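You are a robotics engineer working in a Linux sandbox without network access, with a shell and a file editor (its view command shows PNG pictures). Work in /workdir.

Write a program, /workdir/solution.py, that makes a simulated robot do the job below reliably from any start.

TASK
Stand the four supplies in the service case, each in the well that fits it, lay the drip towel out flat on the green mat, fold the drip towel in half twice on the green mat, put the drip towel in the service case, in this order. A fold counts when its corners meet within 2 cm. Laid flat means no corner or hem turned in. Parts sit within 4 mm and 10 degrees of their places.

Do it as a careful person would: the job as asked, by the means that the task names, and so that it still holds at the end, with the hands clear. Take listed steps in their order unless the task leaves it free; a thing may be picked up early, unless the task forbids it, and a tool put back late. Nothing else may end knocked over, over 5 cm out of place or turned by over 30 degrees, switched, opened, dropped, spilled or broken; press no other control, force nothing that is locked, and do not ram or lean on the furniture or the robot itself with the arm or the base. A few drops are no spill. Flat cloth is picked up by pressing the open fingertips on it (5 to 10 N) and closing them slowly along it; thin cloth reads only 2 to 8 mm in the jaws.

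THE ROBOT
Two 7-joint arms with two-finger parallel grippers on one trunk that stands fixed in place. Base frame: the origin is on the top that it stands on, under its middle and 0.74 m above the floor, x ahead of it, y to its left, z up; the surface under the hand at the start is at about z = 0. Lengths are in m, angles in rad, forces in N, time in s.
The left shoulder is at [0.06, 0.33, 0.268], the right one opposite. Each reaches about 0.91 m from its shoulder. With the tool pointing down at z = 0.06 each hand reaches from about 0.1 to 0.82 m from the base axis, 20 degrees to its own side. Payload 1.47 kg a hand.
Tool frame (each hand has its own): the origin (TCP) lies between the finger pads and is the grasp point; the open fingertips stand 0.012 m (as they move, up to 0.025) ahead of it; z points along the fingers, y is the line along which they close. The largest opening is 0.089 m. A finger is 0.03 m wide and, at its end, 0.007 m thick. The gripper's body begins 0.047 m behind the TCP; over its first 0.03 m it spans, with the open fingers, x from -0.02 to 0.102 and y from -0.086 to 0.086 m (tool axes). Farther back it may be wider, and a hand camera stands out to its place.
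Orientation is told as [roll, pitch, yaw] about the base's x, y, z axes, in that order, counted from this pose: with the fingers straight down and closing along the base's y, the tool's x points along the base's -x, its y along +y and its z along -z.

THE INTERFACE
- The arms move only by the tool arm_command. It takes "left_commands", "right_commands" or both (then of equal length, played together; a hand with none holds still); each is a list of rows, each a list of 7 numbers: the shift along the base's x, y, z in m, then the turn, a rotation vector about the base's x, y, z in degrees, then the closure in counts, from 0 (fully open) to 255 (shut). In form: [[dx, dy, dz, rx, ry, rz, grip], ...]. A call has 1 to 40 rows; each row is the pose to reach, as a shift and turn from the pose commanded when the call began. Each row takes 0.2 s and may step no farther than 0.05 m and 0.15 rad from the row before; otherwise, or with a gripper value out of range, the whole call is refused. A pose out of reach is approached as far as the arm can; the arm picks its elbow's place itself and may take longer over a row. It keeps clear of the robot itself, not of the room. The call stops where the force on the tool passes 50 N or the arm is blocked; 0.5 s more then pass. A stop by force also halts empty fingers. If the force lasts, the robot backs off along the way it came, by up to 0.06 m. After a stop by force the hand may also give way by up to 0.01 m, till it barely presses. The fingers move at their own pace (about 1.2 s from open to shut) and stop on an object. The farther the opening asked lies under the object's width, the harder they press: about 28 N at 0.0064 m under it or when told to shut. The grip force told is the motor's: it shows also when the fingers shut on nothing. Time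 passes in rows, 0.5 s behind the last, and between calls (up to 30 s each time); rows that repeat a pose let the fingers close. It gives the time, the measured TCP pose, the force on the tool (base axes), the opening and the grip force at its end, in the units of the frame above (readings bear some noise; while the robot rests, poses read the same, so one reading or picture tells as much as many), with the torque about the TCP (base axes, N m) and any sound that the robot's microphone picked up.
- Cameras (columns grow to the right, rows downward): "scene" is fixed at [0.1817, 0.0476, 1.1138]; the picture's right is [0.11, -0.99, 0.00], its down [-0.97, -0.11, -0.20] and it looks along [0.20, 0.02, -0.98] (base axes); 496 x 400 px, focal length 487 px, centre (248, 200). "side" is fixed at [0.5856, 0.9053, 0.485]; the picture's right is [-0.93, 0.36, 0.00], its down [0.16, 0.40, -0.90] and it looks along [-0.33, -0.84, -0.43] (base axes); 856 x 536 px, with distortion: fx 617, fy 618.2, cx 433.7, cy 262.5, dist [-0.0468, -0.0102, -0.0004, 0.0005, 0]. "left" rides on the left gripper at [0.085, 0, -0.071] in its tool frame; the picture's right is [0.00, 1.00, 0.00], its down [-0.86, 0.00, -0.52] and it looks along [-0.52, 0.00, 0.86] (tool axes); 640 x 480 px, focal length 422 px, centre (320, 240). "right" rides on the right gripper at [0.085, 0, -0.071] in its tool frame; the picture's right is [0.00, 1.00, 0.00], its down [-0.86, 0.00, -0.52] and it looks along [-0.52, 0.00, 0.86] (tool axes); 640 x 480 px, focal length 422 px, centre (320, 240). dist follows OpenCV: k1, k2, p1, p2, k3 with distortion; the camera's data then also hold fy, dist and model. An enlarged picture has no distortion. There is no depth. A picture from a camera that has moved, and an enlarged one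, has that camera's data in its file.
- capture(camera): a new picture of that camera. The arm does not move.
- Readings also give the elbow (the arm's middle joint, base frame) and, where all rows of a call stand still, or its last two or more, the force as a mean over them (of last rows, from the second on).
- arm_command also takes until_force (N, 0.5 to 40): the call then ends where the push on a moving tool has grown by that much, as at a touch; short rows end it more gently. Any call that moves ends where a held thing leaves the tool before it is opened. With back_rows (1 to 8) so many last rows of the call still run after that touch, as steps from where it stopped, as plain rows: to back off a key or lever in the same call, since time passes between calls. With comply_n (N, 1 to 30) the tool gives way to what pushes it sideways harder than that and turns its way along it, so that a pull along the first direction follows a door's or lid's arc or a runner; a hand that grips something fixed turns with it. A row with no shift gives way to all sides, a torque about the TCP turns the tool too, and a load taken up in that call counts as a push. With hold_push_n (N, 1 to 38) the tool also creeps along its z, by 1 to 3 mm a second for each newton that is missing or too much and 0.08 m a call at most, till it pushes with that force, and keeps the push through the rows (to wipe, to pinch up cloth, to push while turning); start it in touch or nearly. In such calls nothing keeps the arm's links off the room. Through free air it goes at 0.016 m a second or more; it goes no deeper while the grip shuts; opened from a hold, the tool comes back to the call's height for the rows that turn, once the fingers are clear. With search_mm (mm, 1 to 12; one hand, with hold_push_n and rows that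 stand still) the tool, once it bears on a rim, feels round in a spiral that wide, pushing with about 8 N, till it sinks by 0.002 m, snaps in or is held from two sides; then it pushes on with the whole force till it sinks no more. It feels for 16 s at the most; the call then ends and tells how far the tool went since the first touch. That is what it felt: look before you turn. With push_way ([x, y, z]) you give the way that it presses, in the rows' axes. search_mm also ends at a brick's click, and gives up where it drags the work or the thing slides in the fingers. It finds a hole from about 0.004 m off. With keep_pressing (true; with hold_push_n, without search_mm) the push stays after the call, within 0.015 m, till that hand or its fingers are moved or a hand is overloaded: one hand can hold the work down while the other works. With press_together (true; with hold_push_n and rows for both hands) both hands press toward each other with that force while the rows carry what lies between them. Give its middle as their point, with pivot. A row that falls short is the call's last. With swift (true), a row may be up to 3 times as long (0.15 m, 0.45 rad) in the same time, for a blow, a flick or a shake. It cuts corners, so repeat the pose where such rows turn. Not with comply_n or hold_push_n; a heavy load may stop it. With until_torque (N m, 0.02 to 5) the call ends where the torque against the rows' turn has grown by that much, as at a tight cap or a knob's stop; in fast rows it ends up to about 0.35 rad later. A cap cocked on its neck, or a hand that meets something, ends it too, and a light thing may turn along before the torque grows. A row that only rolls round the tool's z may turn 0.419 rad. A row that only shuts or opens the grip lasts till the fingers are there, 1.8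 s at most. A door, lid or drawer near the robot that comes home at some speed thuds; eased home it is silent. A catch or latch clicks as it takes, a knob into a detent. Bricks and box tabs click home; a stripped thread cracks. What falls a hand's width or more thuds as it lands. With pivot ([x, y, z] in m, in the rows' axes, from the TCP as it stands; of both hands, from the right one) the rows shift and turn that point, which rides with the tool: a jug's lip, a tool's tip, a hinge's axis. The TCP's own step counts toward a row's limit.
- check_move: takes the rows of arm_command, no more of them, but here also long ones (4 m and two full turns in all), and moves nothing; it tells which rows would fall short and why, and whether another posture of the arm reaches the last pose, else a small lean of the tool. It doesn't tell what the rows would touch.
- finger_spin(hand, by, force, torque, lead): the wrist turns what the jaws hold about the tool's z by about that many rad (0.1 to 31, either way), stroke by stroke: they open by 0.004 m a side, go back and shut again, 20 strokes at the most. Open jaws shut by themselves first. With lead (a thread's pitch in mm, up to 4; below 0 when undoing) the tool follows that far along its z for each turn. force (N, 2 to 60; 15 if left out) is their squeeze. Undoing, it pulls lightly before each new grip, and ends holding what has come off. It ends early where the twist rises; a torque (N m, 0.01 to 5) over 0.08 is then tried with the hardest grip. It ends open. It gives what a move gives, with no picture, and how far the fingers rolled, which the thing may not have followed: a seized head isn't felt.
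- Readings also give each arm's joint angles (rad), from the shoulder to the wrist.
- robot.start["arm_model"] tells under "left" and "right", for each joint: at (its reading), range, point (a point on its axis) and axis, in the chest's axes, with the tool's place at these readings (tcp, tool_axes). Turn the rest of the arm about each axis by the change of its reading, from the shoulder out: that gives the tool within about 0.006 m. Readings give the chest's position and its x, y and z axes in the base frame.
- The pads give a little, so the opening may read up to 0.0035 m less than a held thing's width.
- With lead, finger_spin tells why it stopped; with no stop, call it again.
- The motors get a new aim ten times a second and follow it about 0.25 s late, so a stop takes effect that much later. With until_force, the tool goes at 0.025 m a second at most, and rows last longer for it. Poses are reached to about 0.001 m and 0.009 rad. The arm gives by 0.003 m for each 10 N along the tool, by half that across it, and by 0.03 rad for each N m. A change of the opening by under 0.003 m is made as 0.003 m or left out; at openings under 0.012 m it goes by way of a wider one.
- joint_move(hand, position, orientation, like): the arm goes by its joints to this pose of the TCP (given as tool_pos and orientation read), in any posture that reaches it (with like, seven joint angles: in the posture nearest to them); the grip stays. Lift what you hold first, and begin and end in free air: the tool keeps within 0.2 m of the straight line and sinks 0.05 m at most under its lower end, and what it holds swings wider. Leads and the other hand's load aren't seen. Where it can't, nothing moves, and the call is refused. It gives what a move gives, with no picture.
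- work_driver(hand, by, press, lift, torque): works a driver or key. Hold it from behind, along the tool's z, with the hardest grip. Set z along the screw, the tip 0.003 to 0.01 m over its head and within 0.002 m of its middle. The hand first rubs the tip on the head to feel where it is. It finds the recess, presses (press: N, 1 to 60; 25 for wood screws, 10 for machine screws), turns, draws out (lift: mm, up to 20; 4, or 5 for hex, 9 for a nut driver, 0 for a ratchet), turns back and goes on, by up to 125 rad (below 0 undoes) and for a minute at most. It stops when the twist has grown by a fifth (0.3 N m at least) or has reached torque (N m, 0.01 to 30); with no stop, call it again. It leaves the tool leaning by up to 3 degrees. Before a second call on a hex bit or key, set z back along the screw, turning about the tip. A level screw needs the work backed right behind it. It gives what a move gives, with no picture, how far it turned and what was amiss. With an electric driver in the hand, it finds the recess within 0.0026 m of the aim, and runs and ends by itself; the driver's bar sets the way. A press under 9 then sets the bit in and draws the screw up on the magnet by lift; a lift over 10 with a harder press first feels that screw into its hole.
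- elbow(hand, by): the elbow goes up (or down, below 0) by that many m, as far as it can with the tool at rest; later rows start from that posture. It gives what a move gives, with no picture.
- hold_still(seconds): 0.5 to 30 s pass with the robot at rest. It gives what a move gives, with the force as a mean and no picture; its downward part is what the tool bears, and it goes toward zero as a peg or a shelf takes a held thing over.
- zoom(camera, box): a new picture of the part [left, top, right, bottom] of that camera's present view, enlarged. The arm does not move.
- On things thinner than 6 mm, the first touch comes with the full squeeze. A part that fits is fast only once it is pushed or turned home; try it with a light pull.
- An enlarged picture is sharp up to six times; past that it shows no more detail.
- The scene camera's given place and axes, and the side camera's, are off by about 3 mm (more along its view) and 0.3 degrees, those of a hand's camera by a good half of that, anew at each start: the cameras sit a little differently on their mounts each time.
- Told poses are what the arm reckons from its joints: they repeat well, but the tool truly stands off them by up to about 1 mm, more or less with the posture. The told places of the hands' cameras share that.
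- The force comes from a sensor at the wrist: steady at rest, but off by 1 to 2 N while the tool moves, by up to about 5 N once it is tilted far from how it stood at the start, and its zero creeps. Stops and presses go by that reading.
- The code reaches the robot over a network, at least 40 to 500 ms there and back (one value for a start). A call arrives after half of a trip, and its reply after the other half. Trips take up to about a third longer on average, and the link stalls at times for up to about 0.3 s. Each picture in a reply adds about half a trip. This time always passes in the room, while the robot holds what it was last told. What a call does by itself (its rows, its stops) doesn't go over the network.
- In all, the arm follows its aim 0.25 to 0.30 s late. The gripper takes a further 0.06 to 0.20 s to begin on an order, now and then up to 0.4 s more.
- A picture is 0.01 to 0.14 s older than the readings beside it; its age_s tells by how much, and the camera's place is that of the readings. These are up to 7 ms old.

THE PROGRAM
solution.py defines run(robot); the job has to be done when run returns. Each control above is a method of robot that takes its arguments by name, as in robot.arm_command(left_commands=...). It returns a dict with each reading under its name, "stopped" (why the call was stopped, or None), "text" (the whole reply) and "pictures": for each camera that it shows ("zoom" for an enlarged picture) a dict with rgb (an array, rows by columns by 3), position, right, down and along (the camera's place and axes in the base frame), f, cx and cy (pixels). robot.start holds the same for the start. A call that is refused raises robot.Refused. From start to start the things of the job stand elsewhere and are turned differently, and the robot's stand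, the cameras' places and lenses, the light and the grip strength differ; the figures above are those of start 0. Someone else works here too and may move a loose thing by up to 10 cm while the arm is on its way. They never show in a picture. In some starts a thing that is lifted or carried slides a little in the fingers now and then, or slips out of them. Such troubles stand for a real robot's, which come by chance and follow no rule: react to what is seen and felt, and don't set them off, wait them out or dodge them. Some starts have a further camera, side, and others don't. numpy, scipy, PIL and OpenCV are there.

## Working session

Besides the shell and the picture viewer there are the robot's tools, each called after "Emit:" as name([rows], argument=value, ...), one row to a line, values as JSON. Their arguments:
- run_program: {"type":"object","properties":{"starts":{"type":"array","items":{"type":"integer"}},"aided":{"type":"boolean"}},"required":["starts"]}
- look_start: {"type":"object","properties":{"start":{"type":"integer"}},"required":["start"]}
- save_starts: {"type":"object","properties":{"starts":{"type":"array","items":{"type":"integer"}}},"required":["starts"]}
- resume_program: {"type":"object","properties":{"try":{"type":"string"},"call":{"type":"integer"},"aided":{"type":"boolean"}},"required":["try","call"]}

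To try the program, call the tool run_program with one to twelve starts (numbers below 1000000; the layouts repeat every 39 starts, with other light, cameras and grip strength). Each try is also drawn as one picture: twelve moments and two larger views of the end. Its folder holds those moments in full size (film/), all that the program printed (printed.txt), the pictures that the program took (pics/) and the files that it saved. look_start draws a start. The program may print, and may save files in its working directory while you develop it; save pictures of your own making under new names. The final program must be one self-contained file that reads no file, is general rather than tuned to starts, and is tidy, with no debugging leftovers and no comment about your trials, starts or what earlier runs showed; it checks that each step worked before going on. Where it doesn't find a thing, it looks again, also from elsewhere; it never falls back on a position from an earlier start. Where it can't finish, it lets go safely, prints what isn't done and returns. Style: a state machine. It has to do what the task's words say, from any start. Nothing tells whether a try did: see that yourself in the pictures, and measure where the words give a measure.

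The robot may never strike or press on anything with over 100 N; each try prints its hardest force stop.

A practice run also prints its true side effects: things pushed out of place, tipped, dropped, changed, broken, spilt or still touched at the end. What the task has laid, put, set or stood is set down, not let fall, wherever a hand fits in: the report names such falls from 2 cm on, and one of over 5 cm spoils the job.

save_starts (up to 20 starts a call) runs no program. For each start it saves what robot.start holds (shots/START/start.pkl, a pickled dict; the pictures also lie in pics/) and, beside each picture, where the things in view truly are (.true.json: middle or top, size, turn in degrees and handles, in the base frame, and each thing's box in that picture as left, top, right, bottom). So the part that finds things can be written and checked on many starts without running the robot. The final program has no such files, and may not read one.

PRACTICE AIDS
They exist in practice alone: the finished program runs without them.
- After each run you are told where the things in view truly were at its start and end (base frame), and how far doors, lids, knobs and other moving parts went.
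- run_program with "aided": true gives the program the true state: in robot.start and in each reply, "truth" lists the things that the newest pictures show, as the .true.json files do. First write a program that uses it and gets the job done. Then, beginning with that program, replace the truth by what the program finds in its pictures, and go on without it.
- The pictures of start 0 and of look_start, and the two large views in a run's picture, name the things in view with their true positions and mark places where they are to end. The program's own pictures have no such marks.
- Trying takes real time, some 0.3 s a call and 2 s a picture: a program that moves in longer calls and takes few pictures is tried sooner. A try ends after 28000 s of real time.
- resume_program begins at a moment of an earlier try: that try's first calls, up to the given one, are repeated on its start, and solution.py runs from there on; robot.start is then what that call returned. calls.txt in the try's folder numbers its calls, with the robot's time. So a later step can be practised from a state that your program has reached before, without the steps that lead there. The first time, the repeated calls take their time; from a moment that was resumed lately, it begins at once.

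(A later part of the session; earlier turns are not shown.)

```bash
cd /workdir; ls; wc -l src/*.py dev/*.py; cat mk.sh
```

```text
__pycache__
dev
mk.sh
pics
runs
shots
solution.py
src
start0
   123 src/a_geometry.py
   152 src/b_arm.py
   230 src/c_body.py
   295 src/d_vision.py
   174 src/e_models.py
   317 src/f_supplies.py
   396 src/g_towel.py
    17 dev/an1.py
  1805 dev/core.py
    19 dev/exp1.py
    37 dev/exp10.py
    15 dev/exp11.py
    16 dev/exp12.py
     6 dev/exp13.py
    10 dev/exp14.py
    38 dev/exp15.py
    50 dev/exp16.py
    44 dev/exp17.py
    36 dev/exp18.py
    23 dev/exp19.py
    35 dev/exp2.py
    41 dev/exp3.py
    30 dev/exp4.py
    18 dev/exp5.py
    29 dev/exp6.py
    16 dev/exp7.py
    32 dev/exp8.py
    28 dev/exp9.py
    55 dev/fake.py
    16 dev/fin0.py
    26 dev/fin1.py
     9 dev/fin2.py
     9 dev/fin3.py
   118 dev/harness.py
    14 dev/hi.py
    15 dev/kin.py
    70 dev/lib0.py
    92 dev/lib1.py
    22 dev/lib7.py
    18 dev/mont.py
    49 dev/off.py
   268 dev/old2_e_towel.py
   385 dev/old3_e_towel.py
   232 dev/old_e_towel.py
    18 dev/ov.py
    53 dev/rim.py
    26 dev/st1.py
    50 dev/st2.py
    12 dev/st3.py
    14 dev/sup0.py
    18 dev/sup1.py
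    33 dev/sup2.py
    17 dev/sup3.py
    30 dev/sup4.py
    10 dev/sup5.py
    20 dev/t.py
    22 dev/t2.py
    31 dev/t3.py
    24 dev/t4.py
    31 dev/t5.py
    14 dev/t6.py
     9 dev/t7.py
    27 dev/t8.py
     7 dev/t9.py
    26 dev/tab.py
     3 dev/variant.py
    19 dev/xs.py
  5944 total
#!/bin/bash
# mk.sh EXP : dev build;  mk.sh : final build
cd /workdir
if [ -n "$1" ]; then cat src/[a-z]_*.py dev/harness.py dev/$1.py > solution.py
else cat src/[a-z]_*.py | grep -v '^\s*dbg(' > solution.py; fi
cat src/[a-z]_*.py dev/harness.py > dev/core.py
python3 -m py_compile solution.py && wc -l solution.py
```

```bash
cd /workdir; cat src/a_geometry.py src/b_arm.py
```

```text
"""Stands four supplies in a service case, then spreads, folds and stows a drip towel."""
import copy
import itertools
from typing import NamedTuple

import cv2
import numpy as np
from scipy import ndimage
from scipy.optimize import least_squares
from scipy.spatial import ConvexHull
from scipy.spatial.transform import Rotation

HANDS = ("left", "right")
SIDE = {"left": 1.0, "right": -1.0}
OTHER = {"left": "right", "right": "left"}
UP = np.array([0.0, 0.0, 1.0])


class Setback(Exception):
    """A step did not work; the state machine decides how to go on."""


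# ---------------------------------------------------------------- geometry

def vec(*values):
    return np.array(values, float)


def at(point, z):
    return vec(point[0], point[1], z)


def norm(v):
    return float(np.linalg.norm(v))


def unit(v):
    return np.asarray(v, float) / max(norm(v), 1e-9)


def heading(v):
    return float(np.arctan2(v[1], v[0]))


def along(angle):
    return vec(np.cos(angle), np.sin(angle))


def perp(v):
    return vec(-v[1], v[0])


def wrap(angle, period=2 * np.pi):
    return (angle + period / 2) % period - period / 2


def turn(rotvec):
    return Rotation.from_rotvec(rotvec).as_matrix()


def rotvec_between(start, end):
    return Rotation.from_matrix(end @ start.T).as_rotvec()


FINGERS_DOWN = np.diag([-1.0, 1.0, -1.0])


class Pose(NamedTuple):
    p: np.ndarray
    R: np.ndarray

    def shifted(self, shift):
        return Pose(self.p + shift, self.R)

    def raised(self, height):
        return Pose(self.p + height * UP, self.R)

    def at_height(self, z):
        return Pose(at(self.p, z), self.R)

    def spun(self, angle):
        return Pose(self.p, turn(angle * UP) @ self.R)

    def place(self, points):
        return self.p + points @ self.R.T

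    def local(self, points):
        return (points - self.p) @ self.R

    def times(self, other):
        return Pose(self.place(other.p), self.R @ other.R)

    def inverse(self):
        return Pose(-self.p @ self.R, self.R.T)

    def toward(self, other, share):
        spin = turn(share * rotvec_between(self.R, other.R))
        return Pose(self.p + share * (other.p - self.p), spin @ self.R)


def upright(point, yaw):
    return Pose(np.asarray(point, float), turn(yaw * UP))


def tool(point, yaw, lean=(0.0, 0.0)):
    """Fingers down, closing across `yaw`; the wrist leans along `lean` by its length in rad."""
    tilt = turn(vec(-lean[1], lean[0], 0.0))
    return Pose(np.asarray(point, float), tilt @ turn(yaw * UP) @ FINGERS_DOWN)


def subdivide(paths, step, turn_step=0.14):
    """Cuts the hands' waypoint lists, which are equally long, into rows that run together."""
    rows = {hand: [path[0]] for hand, path in paths.items()}
    for i in range(1, len(next(iter(paths.values())))):
        legs = [(path[i - 1], path[i]) for path in paths.values()]
        count = max(max(norm(b.p - a.p) / step, norm(rotvec_between(a.R, b.R)) / turn_step)
                    for a, b in legs)
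        count = max(1, int(np.ceil(count)))
        for hand, (a, b) in zip(paths, legs):
            rows[hand] += [a.toward(b, k / count) for k in range(1, count + 1)]
    return rows


# ---------------------------------------------------------------- arm model

# Balls that cover the gripper: x, y, z in the tool frame, and radius.
HAND_BALLS = np.array([
    [0.0, 0.025, -0.005, 0.022], [0.0, -0.025, -0.005, 0.022],
    [0.0, 0.045, -0.065, 0.032], [0.0, -0.045, -0.065, 0.032],
    [0.0, 0.0, -0.11, 0.05], [0.0, 0.0, -0.17, 0.05], [0.0, 0.0, -0.23, 0.055],
    [0.085, 0.0, -0.078, 0.034], [0.055, 0.0, -0.115, 0.03], [-0.055, 0.0, -0.15, 0.03]])
LINK_RADII = vec(0.085, 0.085, 0.075, 0.07, 0.065, 0.065)
BALL_RADII = np.concatenate([HAND_BALLS[:, 3], LINK_RADII])
ELBOW_BALL = len(HAND_BALLS) + 1
BACK_LIMIT = -0.05                # the elbow stays ahead of this x, clear of the wall
ELBOW_LIMIT = 2.85                # bent farther, the wrist meets the upper arm
CAMERA_POLE = vec(0.03, 0.0)
UNFIT = 1000.0                    # cost of a posture or path that cannot be used


def penalty(margin, wanted):
    """Zero at the wanted margin, one at none, and UNFIT below none."""
    return np.clip(1 - margin / wanted, 0, None) ** 2 + UNFIT * (margin < 0)


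def gap_between(balls_a, balls_b):
    """Least distance between two arms' balls, for each leading index."""
    spans = np.linalg.norm(balls_a[..., :, None, :] - balls_b[..., None, :, :], axis=-1)
    return (spans - BALL_RADII[:, None] - BALL_RADII).min(axis=(-1, -2))


class Arm:
    """Kinematics of one arm, worked for many postures at once."""

    def __init__(self, hand, start):
        model = start["arm_model"][hand]
        origin, axes = np.array(start["chest position"]), np.array(start["chest axes"])
        self.side = SIDE[hand]
        self.zero = np.array(model["at"])
        self.low, self.high = np.array(model["range"]).T
        self.points = origin + np.array(model["point"]) @ axes
        self.axes = np.array([unit(a) for a in np.array(model["axis"]) @ axes])
        self.skews = np.array([np.cross(np.eye(3), a) for a in self.axes])
        self.tcp = origin + np.array(model["tcp"]) @ axes
        self.tool_axes = Rotation.from_matrix((np.array(model["tool_axes"]) @ axes).T).as_matrix()
        self.shoulder = self.points[0]
        self.random = np.random.default_rng(0)

    def elbow_room(self, point):
        """The lean of the wrist that eases the elbow at a point near the shoulder."""
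        offset = point[:2] - self.shoulder[:2]
        return np.clip(2.5 * (0.38 - norm(offset)), 0, 0.45) * unit(offset)

    def forward(self, q):
        """Tool places and axes, joint places and Jacobians of the postures q."""
        R, t = np.tile(np.eye(3), (len(q), 1, 1)), np.zeros((len(q), 3))
        points, axes = [], []
        for i, K in enumerate(self.skews):
            points.append(R @ self.points[i] + t)
            axes.append(R @ self.axes[i])
            angle = (q[:, i] - self.zero[i])[:, None, None]
            R = R @ (np.eye(3) + np.sin(angle) * K + (1 - np.cos(angle)) * (K @ K))
            t = points[-1] - R @ self.points[i]
        p, points, axes = R @ self.tcp + t, np.stack(points, 1), np.stack(axes, 1)
        jacobian = np.concatenate([np.cross(axes, p[:, None] - points), axes], 2)
        return p, R @ self.tool_axes, points, jacobian.transpose(0, 2, 1)

    def approach(self, q, pose, steps):
        """Moves the postures to the pose with least joint motion, as the controller does."""
        for _ in range(steps):
            p, R, _, J = self.forward(q)
            error = np.concatenate([pose.p - p, np.cross(R, pose.R, axis=-2).sum(-1) / 2], 1)
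            JT = J.transpose(0, 2, 1)
            dq = (JT @ np.linalg.solve(J @ JT + 1e-4 * np.eye(6), error[..., None]))[..., 0]
            q = q + dq / np.maximum(1, np.abs(dq).max(1, keepdims=True) / 0.6)
        p, R, _, _ = self.forward(q)
        return q, np.linalg.norm(pose.p - p, axis=1) + 0.1 * np.linalg.norm(pose.R - R, axis=(1, 2))

    def postures(self, pose, now):
        """Postures that reach the pose, some of them near the present one."""
        near = now + self.random.normal(0, 0.5, (40, 7)) * np.linspace(0, 1, 40)[:, None]
        q, miss = self.approach(np.vstack([near, self.random.uniform(self.low, self.high, (90, 7))]), pose, 25)
        q = self.low + (q - self.low) % (2 * np.pi)
        return q[(miss < 0.002) & (q < self.high).all(1)]

    def balls(self, q):
        p, R, points, _ = self.forward(q)
        shoulder, elbow, wrist = points[:, 0], points[:, 3], points[:, 5]
        links = [(shoulder + elbow) / 2] + [elbow + s * (wrist - elbow) for s in np.linspace(0, 1, 5)]
        hand = p[:, None] + HAND_BALLS[:, :3] @ R.transpose(0, 2, 1)
        return np.concatenate([hand, np.stack(links, 1)], 1)

    def strain(self, q, balls):
        """How near the postures come to joint stops, the room and the robot's own columns."""
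        elbow, links = balls[:, ELBOW_BALL], balls[:, ELBOW_BALL:]
        outer = np.r_[:len(HAND_BALLS), -2, -1]
        cost = penalty(np.minimum(q - self.low, self.high - q).min(1) - 0.04, 0.35)
        cost += penalty(ELBOW_LIMIT - q[:, 3], 0.3)
        cost += penalty(balls[..., 0].min(1) - BACK_LIMIT, 0.1)
        cost += penalty(links[..., 2].min(1) - 0.17, 0.08)
        cost += 0.3 * penalty(self.side * elbow[:, 1] - 0.05, 0.28)
        cost += 0.3 * penalty(elbow[:, 2] - 0.17, 0.3)
        pole = np.linalg.norm(balls[..., :2] - CAMERA_POLE, axis=2) - BALL_RADII
        cost += penalty(pole.min(1) - 0.05, 0.04)
        for foot in (self.shoulder, self.shoulder * vec(1, -1, 1)):
            offset = balls[:, outer] - foot
            offset[..., 2] = np.maximum(offset[..., 2], 0)
            cost += penalty((np.linalg.norm(offset, axis=2) - BALL_RADII[outer]).min(1) - 0.075, 0.06)
        housing = np.linalg.norm(balls - self.shoulder * vec(1, -1, 1.1), axis=2) - BALL_RADII
        return cost + penalty(housing.min(1) - 0.145, 0.04)

    def rehearse(self, q, rows):
        """Cost of running the rows from each posture, and the balls in every row."""
        worst, trail = np.zeros(len(q)), []
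        for pose in rows:
            moved, miss = self.approach(q, pose, 3)
            trail.append(self.balls(moved))
            jerk = penalty(0.7 - np.abs(moved - q).max(1), 0.45)
            worst = np.maximum(worst, self.strain(moved, trail[-1]) + jerk + UNFIT * (miss > 0.003))
            q = moved
        return worst, np.stack(trail, 1)

    def transit(self, starts, ends, other_balls):
        """Cost of going by the joints from each start straight to its end."""
        starts, ends = np.broadcast_arrays(starts, ends)
        shares = np.linspace(0, 1, 13)[:, None, None]
        q = (starts + shares * (ends - starts)).reshape(-1, 7)
        balls = self.balls(q)
        strain = self.strain(q, balls)
        if other_balls is not None:
            strain += penalty(gap_between(balls, other_balls), 0.04)
        strain, balls = strain.reshape(len(shares), -1), balls.reshape(len(shares), len(ends), -1, 3)
        tip = balls[:, :, :2].mean(2)
        stray = np.linalg.norm(tip - (tip[0] + shares * (tip[-1] - tip[0])), axis=2).max(0)
        lowest = (balls[..., 2] - BALL_RADII).min(2)
        floor = np.minimum(np.minimum(lowest[0], lowest[-1]) - 0.01, 0.13)
        sag = np.minimum(tip[0, :, 2], tip[-1, :, 2]) - tip[..., 2].min(0)
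        unsafe = (strain[1:-1] >= UNFIT).any(0) | (lowest < floor).any(0) | (stray > 0.18) | (sag > 0.04)
        return UNFIT * unsafe + 0.2 * strain[1:-1].max(0) + 0.05 * np.abs(ends - starts).sum(1)

    def passage(self, start, end, other_balls):
        """Cost and postures of a safe way between two postures, by a detour if need be."""
        cost = self.transit(start[None], end[None], other_balls)[0]
        if cost < UNFIT:
            return cost, [end]
        stops = start + self.random.uniform(0.2, 0.8, (1500, 1)) * (end - start)
        stops += self.random.normal(0, 1, stops.shape) * np.linspace(0.15, 0.9, len(stops))[:, None]
        balls = self.balls(stops)
        stops = stops[(self.strain(stops, balls) < 1) & (balls[..., 2].min(1) > 0.18)][:120]
        if not len(stops):
            return UNFIT, []
        costs = self.transit(start, stops, other_balls) + self.transit(stops, end, other_balls)
        return costs.min() + 0.5, [stops[np.argmin(costs)], end]
```

```bash
cd /workdir; cat src/c_body.py
```

```text
# ---------------------------------------------------------------- moving

FULL_OPENING = 0.0887
SHUT = 255
DETOUR = 1.5                      # cost of a posture that cannot be reached directly
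LOST = "left the tool"             # part of the reason given when a held thing gets away
CAMERA_MOUNT = vec(0.085, 0.0, -0.071)
CAMERA_PITCH = 0.544              # a hand camera looks this far off the tool's z


def closure(opening):
    return int(round(np.clip(SHUT * (1 - opening / FULL_OPENING), 0, SHUT)))


def camera_pose(eye, target, top):
    """Tool pose that puts the hand camera at `eye`, aimed at `target`, its top toward `top`."""
    ahead = unit(target - eye)
    right = unit(np.cross(ahead, at(top, 0.0)))
    R = np.column_stack([np.cross(right, ahead), right, ahead]) @ turn(vec(0, CAMERA_PITCH, 0))
    return Pose(eye - R @ CAMERA_MOUNT, R)


class Route(NamedTuple):
    """A rehearsed path of one hand, with the posture to begin it in."""
    cost: float
    path: list
    posture: np.ndarray
    balls: np.ndarray
    choice: int


class Plan(NamedTuple):
    """The hands' paths, and the postures by which each free hand gets to the first waypoint."""
    cost: float
    paths: dict
    entries: list

    def leg(self, first, last, hands=HANDS):
        return {hand: path[first:last] for hand, path in self.paths.items() if hand in hands}


NO_PLAN = Plan(UNFIT, {}, [])


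def handiest(options, enough=7.0):
    """Of options that each begin with a plan, the first that is cheap enough, or else the cheapest."""
    tried = []
    for option in options:
        tried.append(option)
        if option[0].cost < enough:
            break
    return min(tried, key=lambda option: option[0].cost)


class Body:
    """The robot's two arms: plans postures, moves, and checks that it arrived."""

    def __init__(self, robot):
        self.robot = robot
        self.readings = robot.start
        self.arms = {hand: Arm(hand, robot.start) for hand in HANDS}
        self.grips = {hand: closure(self.opening(hand)) for hand in HANDS}
        self.mounts = {hand: np.zeros(6) for hand in HANDS}
        self.obstacles = {}

    def pose(self, hand):
        R = Rotation.from_euler("xyz", self.readings[hand + "_orientation"]).as_matrix()
        return Pose(np.array(self.readings[hand + "_tool_pos"]), R @ FINGERS_DOWN)

    def joints(self, hand):
        return np.array(self.readings[hand + "_joint angles"])

    def opening(self, hand):
        return self.readings[hand + "_width"]

    def force(self, hand):
        return np.array(self.readings[hand + "_wrist_force"])

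    def balls(self, hand):
        return self.arms[hand].balls(self.joints(hand)[None])[0]

    def picture(self, hand):
        view = View(self.robot.capture(camera=hand)["pictures"][hand]).remounted(self.mounts[hand])
        view.mask_fingers(self.pose(hand), self.opening(hand))
        return view

    def crowding(self, balls):
        """Cost of a hand's passing near the known obstacles."""
        if not self.obstacles:
            return 0.0
        things = np.vstack(list(self.obstacles.values()))
        spans = np.linalg.norm(balls[:, :len(HAND_BALLS), None] - things[:, :3], axis=-1)
        return 2 * penalty((spans - HAND_BALLS[:, 3:] - things[:, 3]).min(), 0.025)

    def routes(self, hand, rows, path, choice, stay):
        """The best few ways for one hand to run the rows."""
        arm, now = self.arms[hand], self.joints(hand)
        q = now[None] if stay else arm.postures(rows[0], now)
        q = q[arm.strain(q, arm.balls(q)) < UNFIT] if len(q) else q
        if not len(q):
            return []
        cost, balls = arm.rehearse(q, rows)
        cost += self.crowding(balls[np.argmin(cost)])
        if not stay:
            direct = arm.transit(now, q, None)
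            cost += np.where(direct < UNFIT, direct, DETOUR + 0.15 * np.abs(q - now).sum(1))
        return [Route(cost[i], path, q[i], balls[i], choice) for i in np.argsort(cost)[:6]
                if cost[i] < UNFIT]

    def plan(self, choices, held=(), bias=0.0):
        """Picks one of the paths offered to each hand, each `bias` dearer than the one before."""
        offered = {(hand, i): path for hand in choices for i, path in enumerate(choices[hand])}
        rows = subdivide(offered, 0.06, 0.2)
        found = {hand: [] for hand in choices}
        for (hand, i), path in offered.items():
            found[hand] += self.routes(hand, rows[hand, i], path, i, hand in held)
        teams = []
        for routes in itertools.product(*found.values()):
            other = routes[1].balls if len(routes) == 2 else self.balls(OTHER[next(iter(found))])
            cost = sum(route.cost + bias * route.choice for route in routes)
            teams.append((cost + 2 * penalty(gap_between(routes[0].balls, other).min(), 0.04), routes))
        tried = []
        for cost, routes in sorted(teams, key=lambda team: team[0]):
            postures = np.concatenate([route.posture for route in routes])
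            if cost < UNFIT and len(tried) < 6 and all(np.abs(postures - t).max() > 0.5 for t in tried):
                tried.append(postures)
                entries = self.entries({h: r for h, r in zip(found, routes) if h not in held})
                if entries is not None:
                    return Plan(cost, {h: r.path for h, r in zip(found, routes)}, entries)
        return NO_PLAN

    def entries(self, routes):
        """The best order and postures in which the hands get to their routes; None if there is none."""
        best_cost, best = UNFIT, None
        for order in itertools.permutations(routes):
            places, total, entries = {hand: self.balls(hand) for hand in HANDS}, 0.0, []
            for hand in order:
                cost, stops = self.arms[hand].passage(self.joints(hand), routes[hand].posture, places[OTHER[hand]])
                places[hand], total = routes[hand].balls[0], total + cost
                entries.append((hand, stops))
            if total < best_cost:
                best_cost, best = total, entries
        return best

    def enter(self, plan):
        """Brings the hands through free air to where their paths begin."""
        if plan is NO_PLAN:
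            raise Setback("no posture reaches the place")
        dbg('enter', round(plan.cost, 2), [(h, len(s)) for h, s in plan.entries])
        for hand, stops in plan.entries:
            for stop in stops[:-1]:
                p, R, _, _ = self.arms[hand].forward(stop[None])
                self.swing(hand, Pose(p[0], R[0]), stop)
            self.swing(hand, plan.paths[hand][0], stops[-1])

    def swing(self, hand, pose, posture):
        """Goes by the joints; where the robot finds no way, to a place nearby and straight on from there."""
        away = unit(at(pose.p - self.pose(OTHER[hand]).p, 0))
        for near in (pose, pose.shifted(0.07 * away + 0.05 * UP)):
            orientation = Rotation.from_matrix(near.R @ FINGERS_DOWN).as_euler("xyz")
            try:
                self.readings = self.robot.joint_move(
                    hand=hand, position=near.p.tolist(), orientation=orientation.tolist(), like=posture.tolist())
            except self.robot.Refused:
                continue
            return self.expect({hand: pose}) if near is pose else self.run({hand: [pose]})
        raise Setback(f"the {hand} arm cannot go there")

    def go_to(self, hand, poses):
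        """Goes through free air to the first of the poses that is handy."""
        choices = {hand: [[pose] for pose in poses]}
        try:
            self.enter(self.plan(choices, bias=0.3))
        except Setback:
            self.unfold(hand)
            self.enter(self.plan(choices, bias=0.3))

    def unfold(self, hand):
        """Goes straight up and out to where the arm has room to change its posture."""
        pose, shoulder = self.pose(hand), self.arms[hand].shoulder
        ahead = shoulder[:2] + 0.42 * unit(unit(pose.p[:2] - shoulder[:2]) + vec(1, 0))
        self.move({hand: [pose.at_height(max(pose.p[2], 0.2)), Pose(at(ahead, 0.27), pose.R)]})

    def command(self, rows, closures=None, **options):
        """Sends each hand's poses after the first, with the closures if given; tells why it stopped."""
        commands = {}
        for hand, (origin, *poses) in rows.items():
            grips = closures or [self.grips[hand]] * len(poses)
            commands[hand + "_commands"] = [
                (pose.p - origin.p).tolist() + np.degrees(rotvec_between(origin.R, pose.R)).tolist() + [grip]
                for pose, grip in zip(poses, grips)]
            self.grips[hand] = grips[-1]
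        self.readings = self.robot.arm_command(**commands, **options)
        return self.readings["stopped"]

    def move(self, paths, step=0.045, **options):
        """Runs the hands together through their waypoints; tells why it stopped, if it did."""
        rows = subdivide({hand: [self.pose(hand)] + paths[hand] for hand in paths}, step)
        for first in range(0, len(next(iter(rows.values()))) - 1, 40):
            stopped = self.command({hand: rows[hand][first:first + 41] for hand in rows}, **options)
            if stopped:
                return stopped
        return None

    def haul(self, paths, step=0.045):
        """Like run, but goes on if a hand loses the cloth, so that the other still lays it down."""
        rows = subdivide({hand: [self.pose(hand)] + paths[hand] for hand in paths}, step)
        for _ in range(3):
            stopped = self.move({hand: rows[hand][1:] for hand in rows}, step + 0.004)
            if LOST not in (stopped or ""):
                break
            done = np.argmin(sum(np.array([norm(row.p - self.pose(hand).p) for row in rows[hand][:-1]])
                                 for hand in rows))
            rows = {hand: rows[hand][done:] for hand in rows}
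        self.expect({hand: path[-1] for hand, path in paths.items()})

    def expect(self, poses, tolerance=0.012):
        for hand, pose in poses.items():
            if norm(self.pose(hand).p - pose.p) > tolerance:
                raise Setback(f"the {hand} hand did not arrive")

    def run(self, paths, step=0.045):
        """Like move, but the hands have to arrive."""
        self.move(paths, step)
        self.expect({hand: path[-1] for hand, path in paths.items()})

    def grip(self, hands, *closures, **options):
        """Works the fingers through the closures, a row each, while the hands stand still."""
        return self.command({hand: [self.pose(hand)] * (len(closures) + 1) for hand in hands}, closures, **options)
```

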